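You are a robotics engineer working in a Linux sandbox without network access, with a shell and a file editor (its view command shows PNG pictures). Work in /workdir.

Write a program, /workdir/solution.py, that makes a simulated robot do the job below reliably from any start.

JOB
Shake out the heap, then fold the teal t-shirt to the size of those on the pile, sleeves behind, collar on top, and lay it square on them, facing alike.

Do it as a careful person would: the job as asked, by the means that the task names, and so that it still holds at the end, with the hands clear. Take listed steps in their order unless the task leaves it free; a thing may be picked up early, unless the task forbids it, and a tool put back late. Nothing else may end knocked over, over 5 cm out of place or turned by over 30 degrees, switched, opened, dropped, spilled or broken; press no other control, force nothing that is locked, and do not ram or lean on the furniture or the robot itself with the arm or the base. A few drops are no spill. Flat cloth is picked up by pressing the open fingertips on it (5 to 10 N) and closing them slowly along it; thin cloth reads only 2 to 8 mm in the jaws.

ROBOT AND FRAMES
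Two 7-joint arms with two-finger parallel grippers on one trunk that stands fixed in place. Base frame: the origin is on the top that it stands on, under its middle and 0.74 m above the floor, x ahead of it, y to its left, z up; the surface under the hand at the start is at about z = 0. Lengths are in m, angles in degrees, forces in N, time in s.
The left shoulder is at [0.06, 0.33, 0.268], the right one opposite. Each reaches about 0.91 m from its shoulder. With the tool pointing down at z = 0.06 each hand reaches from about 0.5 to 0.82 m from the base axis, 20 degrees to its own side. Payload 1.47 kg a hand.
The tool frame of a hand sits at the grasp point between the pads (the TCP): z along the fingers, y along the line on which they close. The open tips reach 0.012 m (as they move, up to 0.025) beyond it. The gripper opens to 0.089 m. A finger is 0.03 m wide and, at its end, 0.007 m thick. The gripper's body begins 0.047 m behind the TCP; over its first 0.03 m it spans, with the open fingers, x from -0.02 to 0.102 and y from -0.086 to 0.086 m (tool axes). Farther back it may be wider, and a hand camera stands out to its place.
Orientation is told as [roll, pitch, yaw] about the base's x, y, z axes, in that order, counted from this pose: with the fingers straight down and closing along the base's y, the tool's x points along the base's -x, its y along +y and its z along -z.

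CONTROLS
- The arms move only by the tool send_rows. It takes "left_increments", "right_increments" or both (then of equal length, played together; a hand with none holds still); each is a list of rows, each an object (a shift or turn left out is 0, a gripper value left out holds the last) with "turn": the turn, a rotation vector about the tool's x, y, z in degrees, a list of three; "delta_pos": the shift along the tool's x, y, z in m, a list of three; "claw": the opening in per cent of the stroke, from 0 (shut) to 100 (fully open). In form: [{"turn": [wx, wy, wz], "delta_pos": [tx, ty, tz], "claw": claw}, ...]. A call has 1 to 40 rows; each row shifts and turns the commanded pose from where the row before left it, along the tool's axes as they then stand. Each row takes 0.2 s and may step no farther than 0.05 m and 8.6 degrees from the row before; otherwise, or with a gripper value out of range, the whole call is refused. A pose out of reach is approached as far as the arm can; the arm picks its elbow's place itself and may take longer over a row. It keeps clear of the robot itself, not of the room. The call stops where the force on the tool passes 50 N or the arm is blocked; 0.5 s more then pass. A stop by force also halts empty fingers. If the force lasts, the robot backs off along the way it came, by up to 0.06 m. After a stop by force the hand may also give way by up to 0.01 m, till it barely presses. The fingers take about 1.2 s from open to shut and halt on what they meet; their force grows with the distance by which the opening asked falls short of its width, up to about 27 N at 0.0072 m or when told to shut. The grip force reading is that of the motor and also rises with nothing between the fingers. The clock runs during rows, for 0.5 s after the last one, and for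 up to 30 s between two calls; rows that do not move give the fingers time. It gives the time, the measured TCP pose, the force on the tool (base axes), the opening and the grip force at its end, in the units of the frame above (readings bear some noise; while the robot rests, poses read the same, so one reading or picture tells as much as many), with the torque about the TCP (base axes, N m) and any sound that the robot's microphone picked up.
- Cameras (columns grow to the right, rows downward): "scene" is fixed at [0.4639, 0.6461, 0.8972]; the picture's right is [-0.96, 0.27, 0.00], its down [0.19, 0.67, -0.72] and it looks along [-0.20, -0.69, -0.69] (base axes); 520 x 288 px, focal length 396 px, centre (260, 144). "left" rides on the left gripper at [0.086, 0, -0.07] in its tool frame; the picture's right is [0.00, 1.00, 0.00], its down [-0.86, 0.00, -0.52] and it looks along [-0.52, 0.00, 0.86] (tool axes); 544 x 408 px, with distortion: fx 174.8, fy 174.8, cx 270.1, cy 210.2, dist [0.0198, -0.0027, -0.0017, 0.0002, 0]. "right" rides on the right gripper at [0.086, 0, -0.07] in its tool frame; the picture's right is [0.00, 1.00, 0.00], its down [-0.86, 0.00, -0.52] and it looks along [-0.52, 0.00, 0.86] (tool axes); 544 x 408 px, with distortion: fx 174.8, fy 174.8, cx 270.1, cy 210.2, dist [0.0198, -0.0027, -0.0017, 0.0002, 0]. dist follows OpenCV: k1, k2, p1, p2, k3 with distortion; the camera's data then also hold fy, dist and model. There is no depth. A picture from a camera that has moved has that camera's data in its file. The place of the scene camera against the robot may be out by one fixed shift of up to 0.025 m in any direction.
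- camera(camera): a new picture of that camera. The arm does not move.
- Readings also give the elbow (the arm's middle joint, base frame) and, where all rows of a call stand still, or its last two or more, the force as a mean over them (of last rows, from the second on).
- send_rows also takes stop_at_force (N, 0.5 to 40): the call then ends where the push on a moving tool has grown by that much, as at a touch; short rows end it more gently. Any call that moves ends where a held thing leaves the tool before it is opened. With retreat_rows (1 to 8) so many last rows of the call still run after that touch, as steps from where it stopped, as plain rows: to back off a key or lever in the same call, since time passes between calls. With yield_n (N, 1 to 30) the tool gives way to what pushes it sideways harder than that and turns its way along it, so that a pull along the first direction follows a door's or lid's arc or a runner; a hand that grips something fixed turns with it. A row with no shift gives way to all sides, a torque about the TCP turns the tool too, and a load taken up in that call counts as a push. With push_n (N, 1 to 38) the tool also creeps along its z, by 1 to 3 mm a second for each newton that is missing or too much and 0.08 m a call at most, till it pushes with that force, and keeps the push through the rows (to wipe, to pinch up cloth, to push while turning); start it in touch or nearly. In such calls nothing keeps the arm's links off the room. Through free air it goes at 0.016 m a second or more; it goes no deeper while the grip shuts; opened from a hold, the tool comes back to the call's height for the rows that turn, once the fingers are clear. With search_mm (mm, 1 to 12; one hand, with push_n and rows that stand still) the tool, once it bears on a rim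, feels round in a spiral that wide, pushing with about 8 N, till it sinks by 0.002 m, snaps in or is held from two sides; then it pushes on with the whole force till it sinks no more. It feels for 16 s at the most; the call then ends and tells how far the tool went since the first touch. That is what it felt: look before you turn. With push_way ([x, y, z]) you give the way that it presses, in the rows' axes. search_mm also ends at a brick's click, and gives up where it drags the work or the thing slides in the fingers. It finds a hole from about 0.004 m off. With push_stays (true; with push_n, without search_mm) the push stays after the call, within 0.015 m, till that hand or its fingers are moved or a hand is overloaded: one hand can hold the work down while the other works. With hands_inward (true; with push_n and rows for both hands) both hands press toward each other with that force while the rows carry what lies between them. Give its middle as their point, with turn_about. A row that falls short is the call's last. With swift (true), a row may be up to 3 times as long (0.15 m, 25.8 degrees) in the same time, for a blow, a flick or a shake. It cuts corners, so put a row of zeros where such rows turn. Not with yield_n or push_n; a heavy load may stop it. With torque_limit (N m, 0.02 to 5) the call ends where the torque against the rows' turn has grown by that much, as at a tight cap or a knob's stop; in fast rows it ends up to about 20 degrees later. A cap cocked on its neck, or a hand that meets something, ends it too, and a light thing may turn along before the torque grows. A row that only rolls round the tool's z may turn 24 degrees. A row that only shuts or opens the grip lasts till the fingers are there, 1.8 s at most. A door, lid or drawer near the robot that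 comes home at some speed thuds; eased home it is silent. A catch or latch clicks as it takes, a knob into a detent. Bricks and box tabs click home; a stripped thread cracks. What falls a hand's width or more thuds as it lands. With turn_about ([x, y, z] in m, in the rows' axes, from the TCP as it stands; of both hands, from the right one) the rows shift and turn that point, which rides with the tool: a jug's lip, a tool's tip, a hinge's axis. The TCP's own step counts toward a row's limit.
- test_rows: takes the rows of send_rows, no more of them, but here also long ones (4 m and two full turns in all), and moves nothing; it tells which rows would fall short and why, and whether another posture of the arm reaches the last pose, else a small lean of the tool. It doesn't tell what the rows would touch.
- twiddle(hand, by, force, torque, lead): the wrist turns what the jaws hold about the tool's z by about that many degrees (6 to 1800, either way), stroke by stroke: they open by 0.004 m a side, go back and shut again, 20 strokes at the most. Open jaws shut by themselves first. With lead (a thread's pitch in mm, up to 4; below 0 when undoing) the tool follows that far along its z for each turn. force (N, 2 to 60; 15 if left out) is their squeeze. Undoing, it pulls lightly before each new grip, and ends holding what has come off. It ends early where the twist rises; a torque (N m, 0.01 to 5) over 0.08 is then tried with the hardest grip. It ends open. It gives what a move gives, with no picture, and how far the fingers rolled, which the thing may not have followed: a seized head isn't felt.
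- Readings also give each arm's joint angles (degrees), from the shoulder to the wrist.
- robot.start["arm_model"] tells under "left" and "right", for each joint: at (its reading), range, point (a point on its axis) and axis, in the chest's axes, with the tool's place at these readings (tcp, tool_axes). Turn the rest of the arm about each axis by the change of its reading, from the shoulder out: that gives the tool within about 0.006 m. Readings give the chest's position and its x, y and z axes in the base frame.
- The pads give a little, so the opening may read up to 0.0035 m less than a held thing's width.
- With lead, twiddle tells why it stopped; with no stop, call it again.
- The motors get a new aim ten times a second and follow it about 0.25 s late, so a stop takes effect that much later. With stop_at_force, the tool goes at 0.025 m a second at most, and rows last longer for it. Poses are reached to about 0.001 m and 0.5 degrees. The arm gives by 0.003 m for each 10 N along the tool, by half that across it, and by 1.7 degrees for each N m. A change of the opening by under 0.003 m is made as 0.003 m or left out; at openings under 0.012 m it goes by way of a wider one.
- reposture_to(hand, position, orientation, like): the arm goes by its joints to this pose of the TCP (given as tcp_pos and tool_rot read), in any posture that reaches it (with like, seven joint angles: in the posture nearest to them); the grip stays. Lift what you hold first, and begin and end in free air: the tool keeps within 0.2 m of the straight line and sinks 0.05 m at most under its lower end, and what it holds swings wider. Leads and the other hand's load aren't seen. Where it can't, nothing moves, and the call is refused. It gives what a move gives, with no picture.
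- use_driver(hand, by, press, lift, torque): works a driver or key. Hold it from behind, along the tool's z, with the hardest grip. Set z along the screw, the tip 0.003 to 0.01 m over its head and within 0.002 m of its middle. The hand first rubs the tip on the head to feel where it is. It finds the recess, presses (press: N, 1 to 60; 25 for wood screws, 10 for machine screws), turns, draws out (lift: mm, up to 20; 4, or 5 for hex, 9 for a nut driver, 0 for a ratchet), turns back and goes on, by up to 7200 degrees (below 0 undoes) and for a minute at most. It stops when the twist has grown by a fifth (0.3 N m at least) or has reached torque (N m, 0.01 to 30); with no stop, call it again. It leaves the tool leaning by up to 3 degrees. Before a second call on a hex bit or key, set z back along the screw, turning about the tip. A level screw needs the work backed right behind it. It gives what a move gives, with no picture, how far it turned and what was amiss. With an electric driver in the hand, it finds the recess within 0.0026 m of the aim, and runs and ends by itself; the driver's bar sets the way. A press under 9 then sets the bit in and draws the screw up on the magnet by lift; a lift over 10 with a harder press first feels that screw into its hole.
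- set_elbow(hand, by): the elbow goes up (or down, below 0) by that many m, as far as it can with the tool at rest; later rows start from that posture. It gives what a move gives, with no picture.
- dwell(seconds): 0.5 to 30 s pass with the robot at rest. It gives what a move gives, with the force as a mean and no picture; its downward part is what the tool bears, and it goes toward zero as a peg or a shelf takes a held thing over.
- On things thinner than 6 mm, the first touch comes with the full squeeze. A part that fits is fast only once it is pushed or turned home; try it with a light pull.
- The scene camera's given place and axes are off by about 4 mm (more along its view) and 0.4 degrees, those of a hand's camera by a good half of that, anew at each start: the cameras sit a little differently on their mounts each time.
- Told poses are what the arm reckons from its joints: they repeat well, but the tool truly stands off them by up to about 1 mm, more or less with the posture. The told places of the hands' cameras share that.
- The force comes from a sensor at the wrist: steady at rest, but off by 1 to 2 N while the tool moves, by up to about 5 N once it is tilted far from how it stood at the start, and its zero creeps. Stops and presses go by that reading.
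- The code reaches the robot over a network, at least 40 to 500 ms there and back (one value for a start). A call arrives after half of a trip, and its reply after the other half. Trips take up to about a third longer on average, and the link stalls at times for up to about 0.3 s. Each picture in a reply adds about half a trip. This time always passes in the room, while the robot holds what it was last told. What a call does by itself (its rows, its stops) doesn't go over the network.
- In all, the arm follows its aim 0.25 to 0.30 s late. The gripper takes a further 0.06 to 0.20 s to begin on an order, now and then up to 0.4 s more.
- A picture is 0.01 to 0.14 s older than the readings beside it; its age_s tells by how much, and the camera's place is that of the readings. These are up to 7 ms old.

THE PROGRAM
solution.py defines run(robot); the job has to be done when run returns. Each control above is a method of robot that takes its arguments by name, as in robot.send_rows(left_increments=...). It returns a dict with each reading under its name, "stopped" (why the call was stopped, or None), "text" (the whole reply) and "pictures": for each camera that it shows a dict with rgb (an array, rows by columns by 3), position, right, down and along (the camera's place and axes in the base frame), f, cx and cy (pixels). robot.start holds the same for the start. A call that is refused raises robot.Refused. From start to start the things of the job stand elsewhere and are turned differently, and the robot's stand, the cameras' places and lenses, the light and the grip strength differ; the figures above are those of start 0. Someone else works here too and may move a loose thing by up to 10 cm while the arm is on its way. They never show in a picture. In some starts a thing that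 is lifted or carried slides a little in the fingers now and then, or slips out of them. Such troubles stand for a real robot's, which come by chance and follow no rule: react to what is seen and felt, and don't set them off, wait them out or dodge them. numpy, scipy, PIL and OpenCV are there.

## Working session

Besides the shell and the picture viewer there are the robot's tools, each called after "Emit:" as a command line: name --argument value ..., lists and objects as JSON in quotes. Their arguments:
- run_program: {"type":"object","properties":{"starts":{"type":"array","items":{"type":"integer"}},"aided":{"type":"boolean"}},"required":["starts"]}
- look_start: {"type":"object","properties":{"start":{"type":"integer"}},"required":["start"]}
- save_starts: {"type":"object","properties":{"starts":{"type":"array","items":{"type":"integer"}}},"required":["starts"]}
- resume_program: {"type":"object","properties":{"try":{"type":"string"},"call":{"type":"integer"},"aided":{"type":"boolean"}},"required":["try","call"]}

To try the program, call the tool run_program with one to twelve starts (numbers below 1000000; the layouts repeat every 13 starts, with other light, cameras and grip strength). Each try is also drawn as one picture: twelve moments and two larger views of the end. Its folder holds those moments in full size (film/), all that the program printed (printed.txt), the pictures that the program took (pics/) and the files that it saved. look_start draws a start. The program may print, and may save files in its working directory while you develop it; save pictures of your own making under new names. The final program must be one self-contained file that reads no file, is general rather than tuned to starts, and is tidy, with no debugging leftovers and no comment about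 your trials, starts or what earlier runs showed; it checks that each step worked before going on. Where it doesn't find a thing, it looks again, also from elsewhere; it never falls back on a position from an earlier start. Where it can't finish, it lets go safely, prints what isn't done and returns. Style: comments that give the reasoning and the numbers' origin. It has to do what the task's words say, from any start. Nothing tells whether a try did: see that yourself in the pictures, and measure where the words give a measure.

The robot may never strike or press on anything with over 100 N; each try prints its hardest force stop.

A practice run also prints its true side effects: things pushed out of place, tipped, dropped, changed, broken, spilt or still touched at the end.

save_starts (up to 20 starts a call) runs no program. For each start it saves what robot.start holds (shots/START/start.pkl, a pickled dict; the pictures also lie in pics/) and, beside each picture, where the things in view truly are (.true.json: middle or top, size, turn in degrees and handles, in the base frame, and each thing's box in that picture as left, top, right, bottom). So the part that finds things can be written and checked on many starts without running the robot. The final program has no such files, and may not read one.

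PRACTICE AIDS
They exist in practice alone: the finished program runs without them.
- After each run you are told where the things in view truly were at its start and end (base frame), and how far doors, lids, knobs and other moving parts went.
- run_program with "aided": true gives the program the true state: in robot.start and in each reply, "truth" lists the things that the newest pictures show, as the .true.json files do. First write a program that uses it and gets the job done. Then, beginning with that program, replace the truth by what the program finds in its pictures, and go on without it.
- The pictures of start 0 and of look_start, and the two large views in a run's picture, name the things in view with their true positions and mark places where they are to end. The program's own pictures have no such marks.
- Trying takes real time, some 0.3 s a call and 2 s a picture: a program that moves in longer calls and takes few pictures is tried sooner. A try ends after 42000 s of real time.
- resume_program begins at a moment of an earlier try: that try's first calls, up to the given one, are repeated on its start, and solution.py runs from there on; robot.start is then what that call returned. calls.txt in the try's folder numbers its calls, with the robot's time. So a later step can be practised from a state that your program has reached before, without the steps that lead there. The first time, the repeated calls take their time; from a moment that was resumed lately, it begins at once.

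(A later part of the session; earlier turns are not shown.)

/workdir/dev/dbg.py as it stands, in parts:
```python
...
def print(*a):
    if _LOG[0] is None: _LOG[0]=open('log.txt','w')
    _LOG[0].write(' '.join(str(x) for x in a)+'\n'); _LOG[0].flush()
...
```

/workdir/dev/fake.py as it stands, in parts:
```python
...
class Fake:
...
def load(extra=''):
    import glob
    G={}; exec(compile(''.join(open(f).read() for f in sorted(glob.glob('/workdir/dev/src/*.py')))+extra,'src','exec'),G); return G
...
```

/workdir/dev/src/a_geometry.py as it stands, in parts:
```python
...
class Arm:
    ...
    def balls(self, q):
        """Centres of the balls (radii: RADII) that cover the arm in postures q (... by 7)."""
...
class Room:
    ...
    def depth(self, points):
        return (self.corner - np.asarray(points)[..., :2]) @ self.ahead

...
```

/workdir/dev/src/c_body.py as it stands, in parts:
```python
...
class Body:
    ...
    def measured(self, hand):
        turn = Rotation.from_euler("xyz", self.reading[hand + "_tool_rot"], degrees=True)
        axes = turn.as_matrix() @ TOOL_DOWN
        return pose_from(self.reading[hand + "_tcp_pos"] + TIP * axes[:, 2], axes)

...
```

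View /workdir/dev/m0.png

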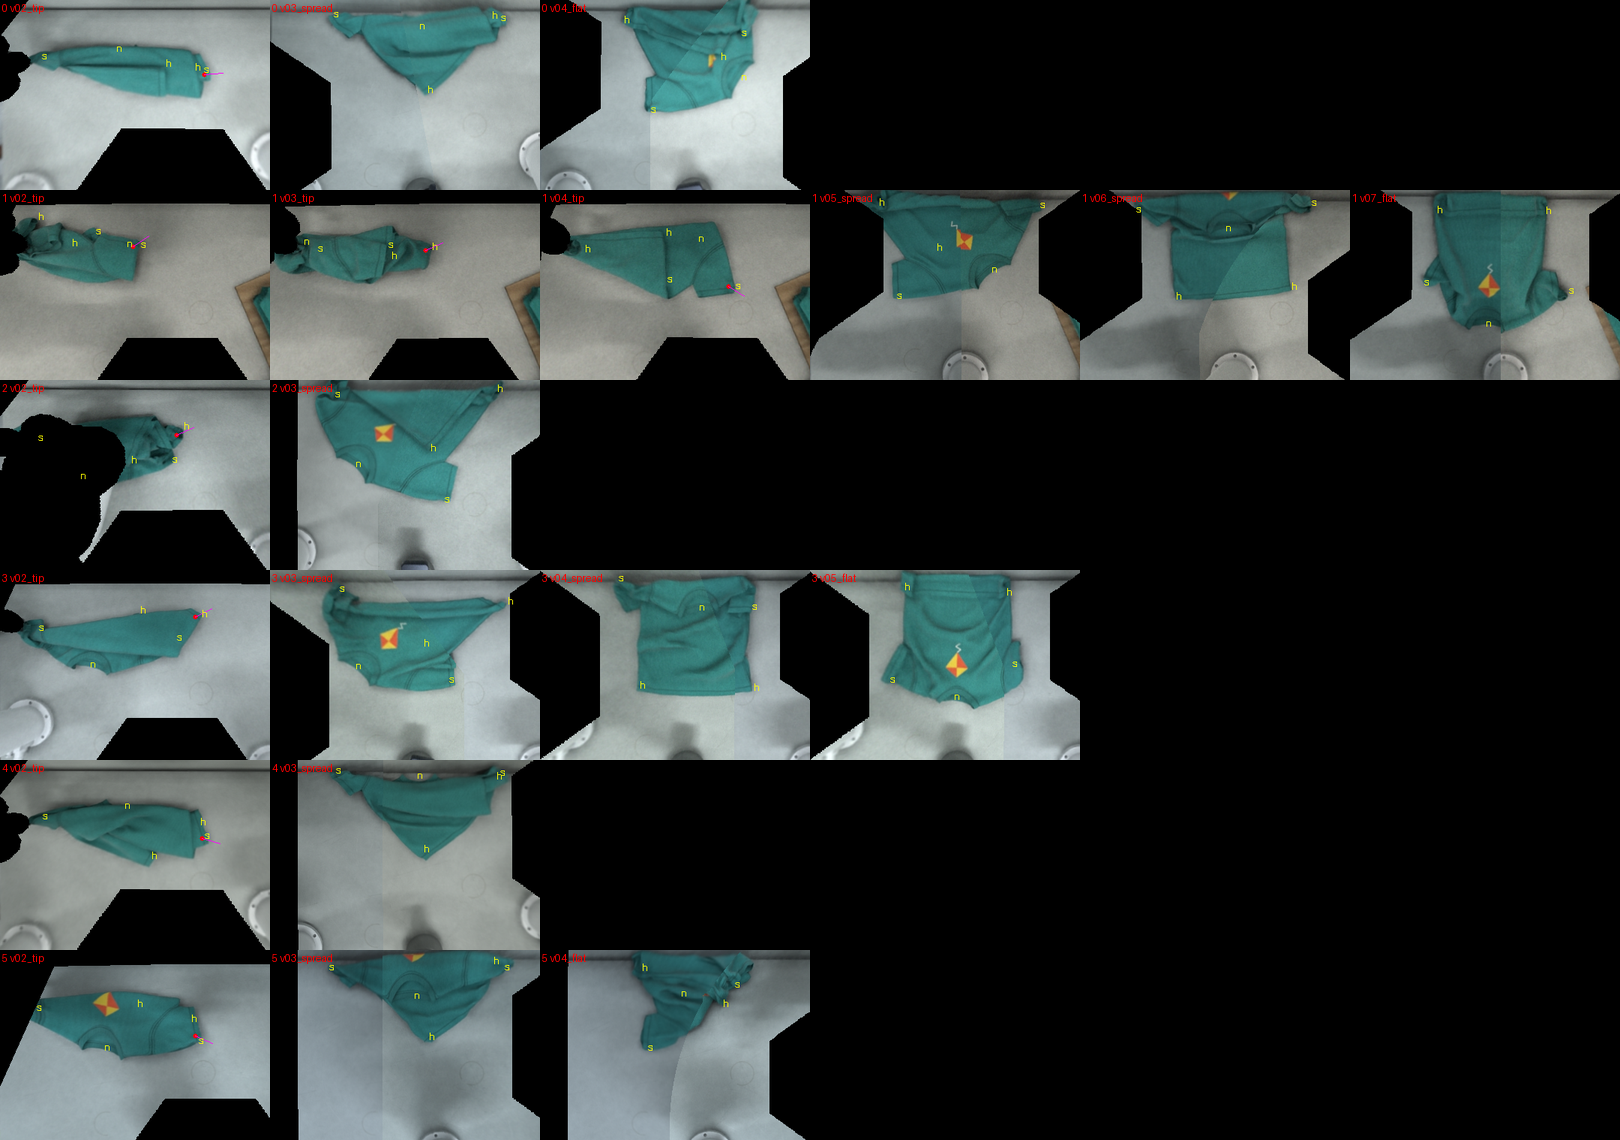

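View /workdir/dev/m1.png

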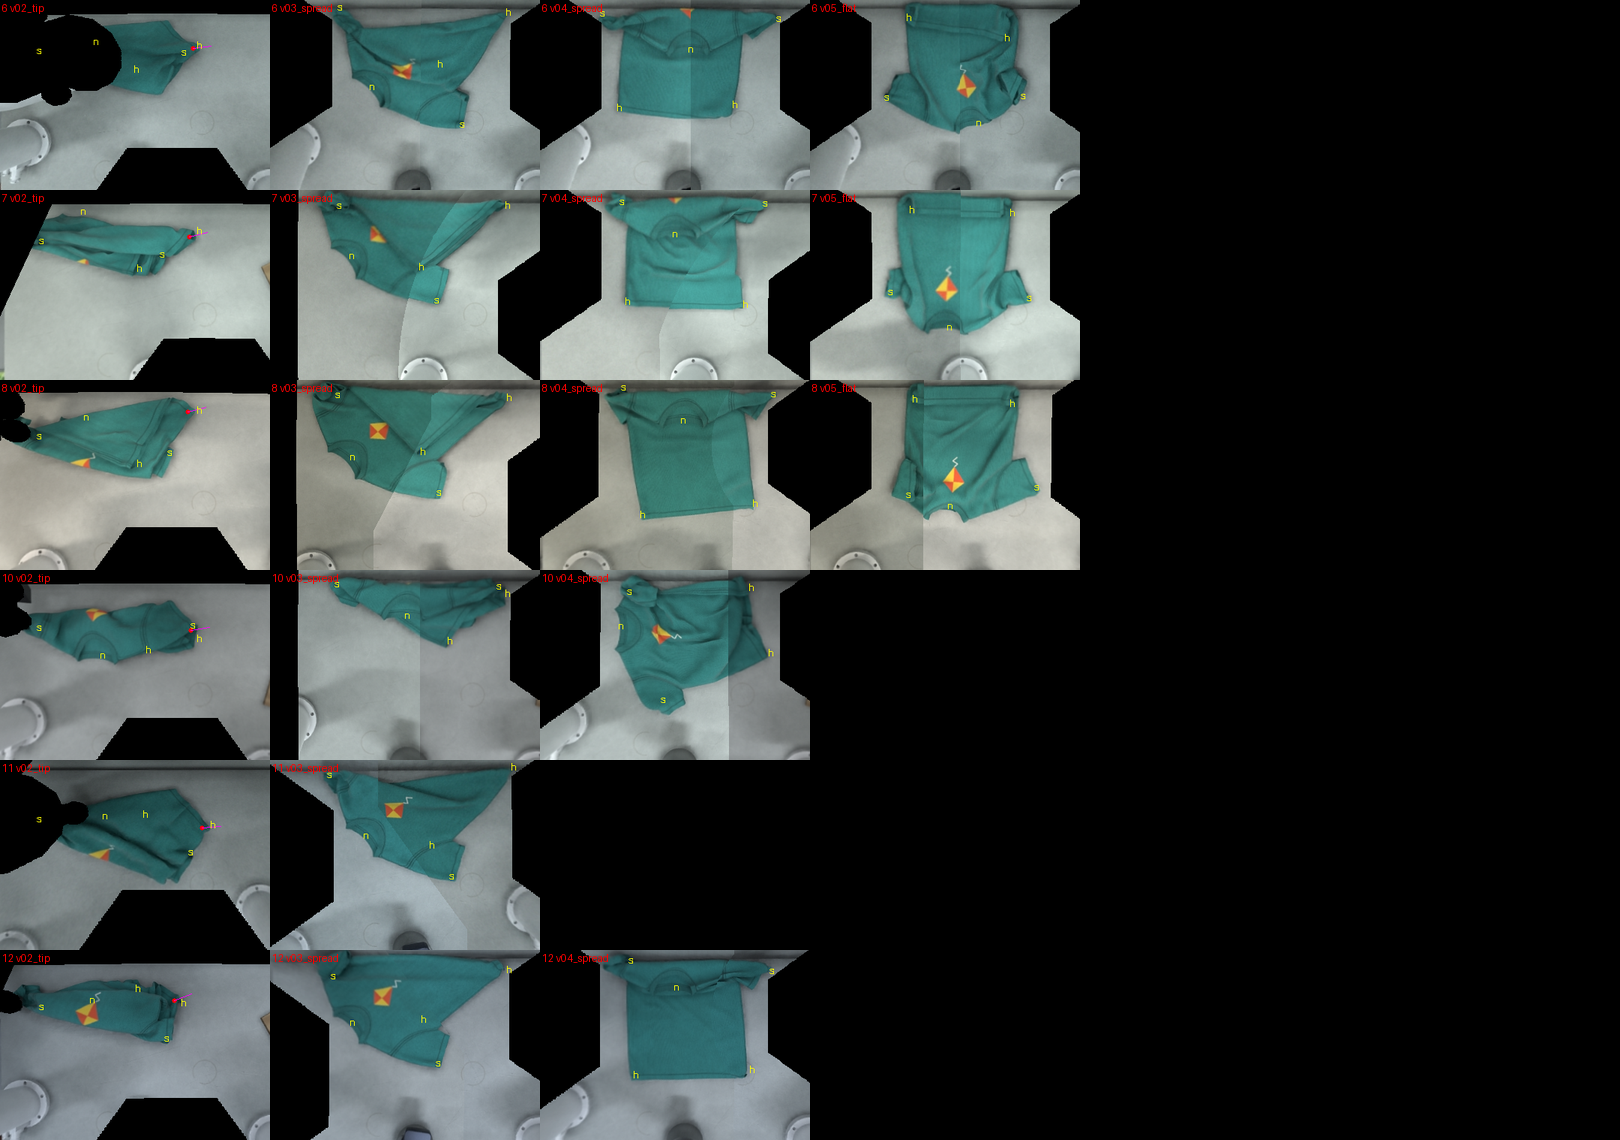

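```bash
cd /workdir/dev; cat > st.py <<'E'
import fake,pickle,sys,re,numpy as np
G=fake.load(); R=pickle.load(open('/workdir/dev/rooms.pkl','rb'))
def states(run): return [eval(l,{'array':np.array,'np':np}) for l in open(f'/workdir/runs/{run}/state.txt')]
def body(run,st):
    i=int(run.split('start')[1])%13; r=fake.Fake(i,G); b=G['Body'](r); b.room=G['Room'](R[i]['corner'],R[i]['angle']); b.reading.update(st); b.aim={h:b.measured(h) for h in G['HANDS']}; return b
if __name__=='__main__':
    import glob
    for run in ['006_start9']+[f'007_start{s}' for s in (0,1,2,3,4,5,6,7,8,10,11,12)]:
        for st in states(run):
            b=body(run,st); stop=st['stopped'] and 'limit' in st['stopped']
            for h in G['HANDS']:
                B=b.balls(h); d=b.room.depth(B)-G['Arm'].RADII; k=d.argmin()
                if (stop and h in st['stopped']) or d.min()<0.006:
                    ax=G['pose_axes'](b.aim[h]); 
                    print(run,st['n'],h,'STOP' if stop and h in st['stopped'] else '    ','ball',k,'gap %.3f'%d[k],'tipd %.3f z %.3f'%(b.room.depth(b.aim[h]),b.aim[h][2]),'wall dir in tool',(ax.T@np.r_[b.room.ahead,0]).round(2),'F',st[h+'_wrist_force'],'g',st[h+'_finger_gap'])
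E
python3 st.py; grep -h "\[" ../runs/007_start6/log.txt | grep -v corners | cut -c1-150 | head -50
```

```text
006_start9 9 right STOP ball 20 gap 0.010 tipd 0.037 z 0.018 wall dir in tool [-0.93 -0.32  0.15] F [-1.3, 0.9, 0.0] g 0.0028
007_start0 16 left      ball 19 gap 0.002 tipd 0.029 z 0.015 wall dir in tool [-0.09  0.91  0.41] F [-0.2, -0.3, 1.6] g 0.0041
007_start0 17 left      ball 19 gap 0.003 tipd 0.030 z 0.015 wall dir in tool [-0.09  0.91  0.41] F [-1.5, 1.1, 3.7] g 0.0403
007_start2 22 left STOP ball 20 gap 0.010 tipd 0.031 z 0.091 wall dir in tool [-0.95 -0.26  0.2 ] F [-0.4, 0.3, -0.2] g 0.0398
007_start4 28 left STOP ball 18 gap 0.017 tipd 0.036 z 0.019 wall dir in tool [-0.99 -0.04  0.15] F [-0.8, 0.6, -1.3] g 0.004
007_start5 24 right      ball 20 gap 0.005 tipd 0.023 z 0.013 wall dir in tool [-0.79 -0.5   0.35] F [0.3, -1.0, 9.8] g 0.006
007_start6 16 left      ball 19 gap 0.000 tipd 0.026 z 0.014 wall dir in tool [-0.27  0.87  0.42] F [-0.6, 1.3, 2.9] g 0.0032
007_start6 16 right      ball 19 gap 0.000 tipd 0.030 z 0.013 wall dir in tool [0.08 0.92 0.39] F [-0.6, -0.3, 2.3] g 0.0036
007_start6 17 left      ball 19 gap -0.000 tipd 0.025 z 0.015 wall dir in tool [-0.27  0.87  0.42] F [-0.1, 0.4, 5.1] g 0.0401
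007_start6 17 right      ball 19 gap -0.000 tipd 0.030 z 0.015 wall dir in tool [0.08 0.92 0.39] F [0.0, -0.8, 4.4] g 0.0405
007_start6 22 left      ball 23 gap 0.005 tipd 0.015 z 0.019 wall dir in tool [-0.86 -0.33  0.39] F [-0.1, 1.0, 2.5] g 0.0401
007_start6 23 left      ball 23 gap 0.005 tipd 0.015 z 0.008 wall dir in tool [-0.86 -0.33  0.39] F [-0.2, -0.4, 10.2] g 0.0409
007_start6 24 left      ball 23 gap 0.005 tipd 0.014 z 0.009 wall dir in tool [-0.86 -0.33  0.39] F [1.3, -1.7, 12.9] g 0.0047
007_start6 28 right      ball 19 gap 0.004 tipd 0.030 z 0.014 wall dir in tool [0.41 0.82 0.39] F [0.4, 0.5, 2.7] g 0.0032
007_start6 29 right      ball 19 gap 0.003 tipd 0.030 z 0.015 wall dir in tool [0.41 0.82 0.4 ] F [0.5, -0.6, 3.4] g 0.0409
007_start7 21 left      ball 20 gap 0.004 tipd 0.015 z 0.021 wall dir in tool [-0.66 -0.58  0.48] F [-3.1, -0.6, 0.6] g 0.0404
007_start7 22 left      ball 20 gap 0.002 tipd 0.012 z 0.010 wall dir in tool [-0.66 -0.58  0.48] F [-0.9, -2.3, 4.6] g 0.0396
007_start7 23 left      ball 20 gap 0.001 tipd 0.011 z 0.014 wall dir in tool [-0.65 -0.58  0.48] F [-1.1, -2.2, 9.7] g 0.0048
007_start8 12 right      ball 20 gap 0.001 tipd 0.064 z 0.011 wall dir in tool [ 0.21 -0.98  0.01] F [-4.0, 0.3, 0.9] g 0.0393
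007_start8 13 right      ball 20 gap -0.002 tipd 0.061 z 0.002 wall dir in tool [ 0.21 -0.98  0.  ] F [-0.3, 0.0, 6.9] g 0.0036
007_start10 16 right      ball 19 gap 0.000 tipd 0.031 z 0.016 wall dir in tool [-0.02  0.92  0.38] F [-1.6, 0.7, 7.4] g 0.0053
007_start10 17 right      ball 19 gap 0.003 tipd 0.033 z 0.016 wall dir in tool [-0.03  0.92  0.38] F [-2.9, -2.2, 2.4] g 0.0399
007_start10 23 left      ball 20 gap 0.005 tipd 0.018 z 0.012 wall dir in tool [-0.63 -0.62  0.47] F [1.6, -1.7, 6.9] g 0.0053
007_start10 32 right STOP ball 19 gap 0.014 tipd 0.033 z 0.095 wall dir in tool [-0.97  0.18  0.19] F [0.1, -0.2, 0.3] g 0.0399
007_start11 16 left      ball 20 gap 0.001 tipd 0.028 z 0.015 wall dir in tool [ 0.35 -0.85  0.4 ] F [-1.1, -0.4, 0.5] g 0.0036
007_start11 17 left      ball 20 gap 0.003 tipd 0.029 z 0.016 wall dir in tool [ 0.35 -0.85  0.4 ] F [-3.7, 1.5, 2.3] g 0.0396
007_start11 21 left STOP ball 23 gap 0.013 tipd 0.027 z 0.091 wall dir in tool [-0.97 -0.01  0.23] F [-0.2, 0.6, 0.0] g 0.0396
007_start12 16 right      ball 19 gap 0.003 tipd 0.030 z 0.015 wall dir in tool [-0.13  0.9   0.42] F [0.0, 1.7, 5.1] g 0.004
007_start12 17 right      ball 19 gap 0.004 tipd 0.030 z 0.017 wall dir in tool [-0.13  0.9   0.42] F [1.1, 1.4, 3.3] g 0.0399
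007_start12 23 left      ball 20 gap 0.005 tipd 0.018 z 0.011 wall dir in tool [-0.62 -0.63  0.47] F [1.5, -0.4, 5.4] g 0.0071
007_start12 38 right STOP ball 17 gap 0.017 tipd 0.037 z 0.017 wall dir in tool [-0.99  0.04  0.14] F [0.1, 1.8, 0.2] g 0.0036
room [0.40056575 0.46712212] 11.25
[1] t=2.9 real=5 | L [0.149, 0.069, 0.281] F[-0.3, 0.3, 0.2] g40.1 | R [0.295, -0.336, 0.268] F[0.5, -0.5, 0.7] g40.1
[2] cam left
[3] cam right
   hang plan [0.044 0.203] 0.019 17.1 cpu 0.6
[4] t=6.0 real=23 | L [0.053, 0.19, 0.044] F[-1.3, 0.4, -0.1] g50.0
[5] t=11.2 real=145 | L [0.047, 0.199, 0.031] F[-1.6, -0.1, 8.1] g4.4
[6] t=16.2 real=261 | L [0.347, -0.13, 0.501] F[-2.5, 0.6, 1.3] g4.0
[7] t=18.5 real=313 | L [0.347, -0.131, 0.502] F[-2.7, 0.5, 1.3] g4.0
[8] t=21.9 real=419 | L [0.287, 0.32, 0.052] F[-2.1, 1.4, 2.9] g3.6
[9] t=24.7 real=515 | R [0.185, -0.045, 0.282] F[-0.4, -0.1, 0.1] g40.1
[10] cam right
[11] t=29.3 real=656 | L [0.287, 0.32, 0.052] F[-2.2, 1.9, 2.8] g3.6 | R [0.393, -0.053, 0.039] F[-0.1, 0.2, 0.1] g40.1
[12] t=33.6 real=784 | R [0.394, -0.055, 0.028] F[-1.4, -0.3, 7.3] g4.0
[13] t=36.8 real=864 | L [0.079, 0.213, 0.419] F[-3.2, 0.2, -3.0] g3.2 | R [0.134, -0.194, 0.431] F[0.1, -0.3, -0.9] g3.6
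[14] t=38.9 real=914 | L [0.072, 0.245, 0.419] F[-3.3, -0.6, -2.9] g3.2 | R [0.141, -0.228, 0.435] F[-0.5, 0.6, -0.1] g3.6
[15] t=40.7 real=960 | L [0.074, 0.235, 0.419] F[-3.1, 0.1, -3.0] g3.2 | R [0.139, -0.217, 0.436] F[-0.4, 0.0, -0.1] g3.6
[16] t=46.0 real=1075 | L [0.398, 0.294, 0.036] F[-0.6, 1.3, 2.9] g3.2 | R [0.479, -0.134, 0.031] F[-0.6, -0.3, 2.3] g3.6
[17] t=47.4 real=1103 | L [0.399, 0.295, 0.036] F[-0.1, 0.4, 5.1] g40.1 | R [0.48, -0.134, 0.033] F[0.0, -0.8, 4.4] g40.5
[18] t=51.3 real=1131 | L [0.283, 0.288, 0.267] F[-0.3, -0.1, 0.3] g40.1 | R [0.374, -0.198, 0.268] F[-0.3, 0.6, -0.1] g39.5
[19] cam left
[20] cam right
[21] t=53.0 real=1136 | L [0.282, 0.288, 0.268] F[-0.2, -0.1, 0.4] g40.1
hem inside [0.004     0.0777946] 0.2294558781116753
[22] t=57.9 real=1155 | L [0.412, 0.285, 0.041] F[-0.1, 1.0, 2.5] g40.1 | R [0.202, -0.062, 0.041] F[0.1, -0.2, 0.3] g39.5
[23] t=58.9 real=1173 | L [0.413, 0.282, 0.03] F[-0.2, -0.4, 10.2] g40.9 | R [0.203, -0.061, 0.03] F[-0.7, -1.6, 5.3] g40.1
[24] t=62.4 real=1261 | L [0.413, 0.281, 0.032] F[1.3, -1.7, 12.9] g4.7 | R [0.204, -0.061, 0.03] F[-0.5, 0.3, 5.9] g3.6
[25] t=65.6 real=1349 | L [0.07, 0.232, 0.422] F[-2.0, -0.6, -2.4] g4.4 | R [0.135, -0.198, 0.436] F[-0.2, 0.2, 0.3] g3.2
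[26] t=67.5 real=1386 | L [0.066, 0.25, 0.42] F[-2.2, -2.5, -2.6] g4.4 | R [0.139, -0.217, 0.436] F[-0.7, 2.3, 0.1] g3.2 STOP stopped in row 6 (right 
[27] t=69.3 real=1423 | L [0.067, 0.24, 0.421] F[-2.3, -0.9, -2.5] g4.4 | R [0.137, -0.208, 0.434] F[-0.4, 0.6, 0.2] g3.2
[28] t=74.3 real=1521 | L [0.395, 0.286, 0.036] F[-0.5, 0.8, 2.8] g4.4 | R [0.477, -0.122, 0.032] F[0.4, 0.5, 2.7] g3.2
[29] t=75.8 real=1552 | L [0.395, 0.286, 0.036] F[-0.3, 1.0, 2.7] g40.5 | R [0.477, -0.123, 0.033] F[0.5, -0.6, 3.4] g40.9
[30] t=78.5 real=1578 | L [0.277, 0.288, 0.267] F[-0.3, -0.1, 0.5] g40.5 | R [0.374, -0.199, 0.268] F[-0.7, 0.5, 0.0] g40.1
[31] cam left
[32] cam right
[33] t=80.7 real=1583 | R [0.374, -0.199, 0.268] F[-0.1, 0.4, -0.2] g40.1
hem inside [0.004 0.   ] 0.30641475160311715
[34] t=84.4 real=1596 | L [0.203, 0.195, 0.04] F[-0.7, -0.2, -1.8] g40.5 | R [0.254, -0.053, 0.04] F[-0.1, -0.3, -0.3] g40.1
[35] t=85.4 real=1613 | L [0.203, 0.195, 0.03] F[-1.7, -0.2, 3.9] g40.9 | R [0.255, -0.054, 0.029] F[-1.5, -0.9, 5.4] g40.5
[36] t=89.2 real=1679 | L [0.205, 0.195, 0.03] F[-0.2, -3.7, 4.2] g3.2 | R [0.256, -0.053, 0.029] F[-0.6, 2.6, 4.0] g3.6
[37] t=91.8 real=1730 | L [0.092, 0.132, 0.421] F[-1.9, -5.2, -2.7] g3.2 | R [0.118, -0.116, 0.434] F[-1.5, 5.8, -0.6] g3.6
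[38] t=93.0 real=1751 | L [0.091, 0.135, 0.422] F[-1.9, -6.4, -2.8] g3.2 | R [0.118, -0.118, 0.434] F[-1.5, 6.8, -0.5] g3.6 STOP stopped in row 3 (lef
[39] t=95.0 real=1782 | L [0.117, 0.133, 0.405] F[-2.3, -2.4, -2.9] g3.2 | R [0.151, -0.102, 0.424] F[-1.3, 2.7, -0.8] g3.2 STOP stopped in row 4 (lef
[40] t=99.2 real=1844 | L [0.416, 0.187, 0.036] F[-0.6, 0.5, 3.3] g3.2 | R [0.464, -0.035, 0.037] F[-2.6, -0.4, -0.5] g3.2
[41] t=101.3 real=1878 | L [0.415, 0.187, 0.036] F[0.2, 1.4, 4.9] g40.1 | R [0.464, -0.035, 0.037] F[-0.1, 0.2, 0.9] g40.5
[42] t=104.5 real=1894 | L [0.278, 0.288, 0.267] F[0.1, -0.2, 0.3] g40.1 | R [0.377, -0.196, 0.27] F[-0.1, 0.2, -0.4] g40.5
[43] cam left
[44] cam right
```

View /workdir/runs/007_start10/film.png

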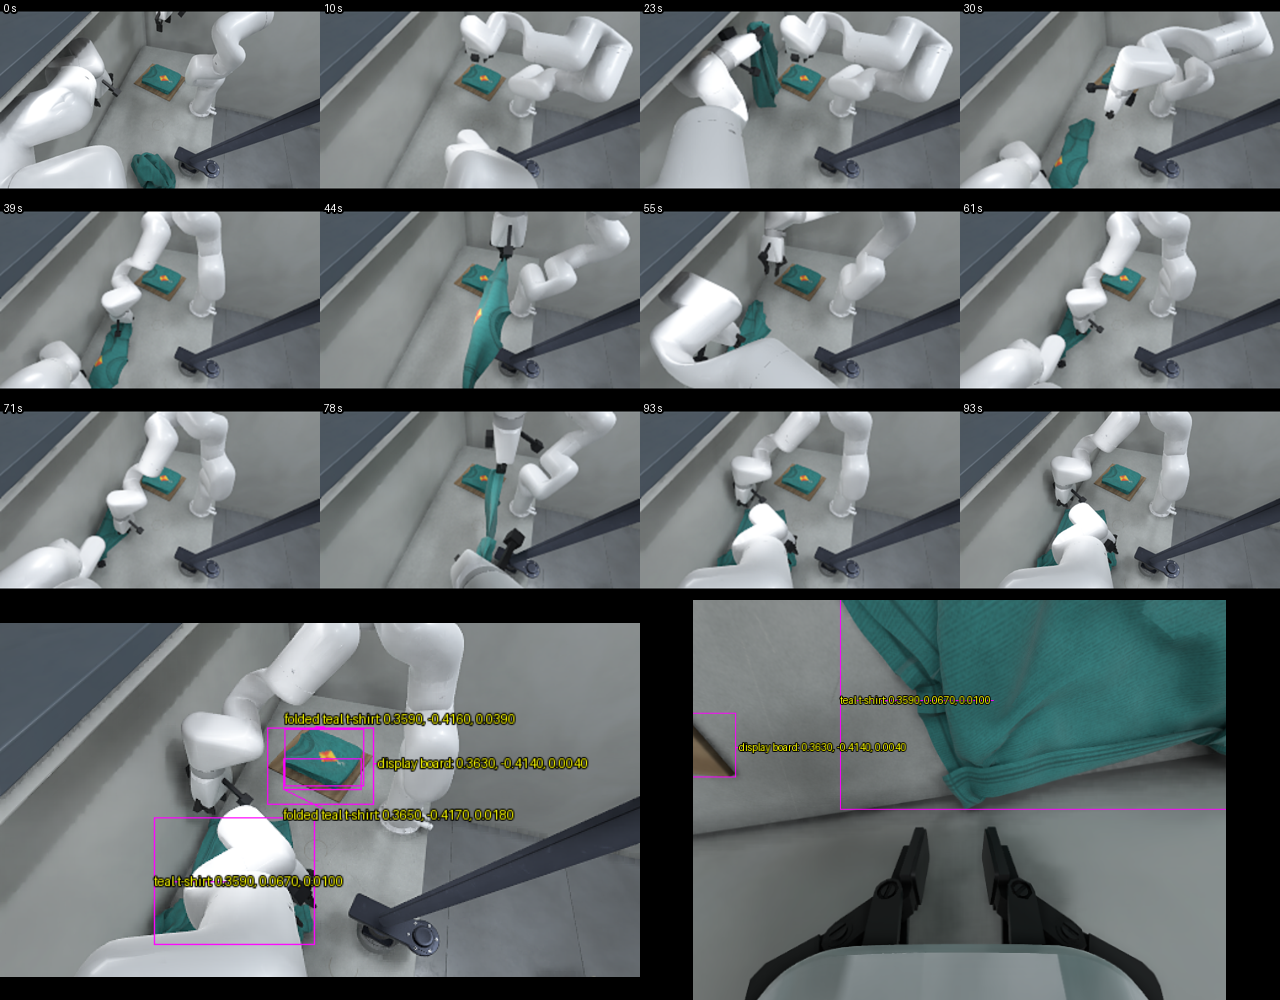

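```bash
cd /workdir; ls dev dev/src; wc -l dev/src/*.py dev/*.py; ls runs | head -50
```

```text
dev:
build.sh
common.py
dbg.py
e1.py
e2.py
e3.py
e4.py
e5.py
fake.py
lib0.py
m.png
m0.png
m1.png
m_left.png
m_right.png
m_scene.png
mont.py
o0.png
o1.png
o1.py
old
rooms.pkl
src
st.py
start9.py
t1.py
t2.py
t3.py
t4.py
t5.py
t6.py
t7.py
t8.py
t9.py
tf.py
tf2.py
viz.py
why.py

dev/src:
a_geometry.py
b_pictures.py
c_body.py
d_sight.py
e_steps.py
  227 dev/src/a_geometry.py
   92 dev/src/b_pictures.py
  341 dev/src/c_body.py
  115 dev/src/d_sight.py
   42 dev/src/e_steps.py
   74 dev/common.py
   51 dev/dbg.py
   22 dev/e1.py
   70 dev/e2.py
   28 dev/e3.py
   34 dev/e4.py
   53 dev/e5.py
   49 dev/fake.py
   56 dev/lib0.py
   18 dev/mont.py
   19 dev/o1.py
   15 dev/st.py
    2 dev/start9.py
   23 dev/t1.py
   50 dev/t2.py
   25 dev/t3.py
   19 dev/t4.py
   12 dev/t5.py
   16 dev/t6.py
    9 dev/t7.py
   17 dev/t8.py
   24 dev/t9.py
   10 dev/tf.py
   27 dev/tf2.py
   32 dev/viz.py
   27 dev/why.py
 1599 total
002_start7
003_start2
004_start0
004_start6
004_start7
004_start9
005_start9
006_start9
007_start0
007_start1
007_start10
007_start11
007_start12
007_start2
007_start3
007_start4
007_start5
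007_start6
007_start7
007_start8
```

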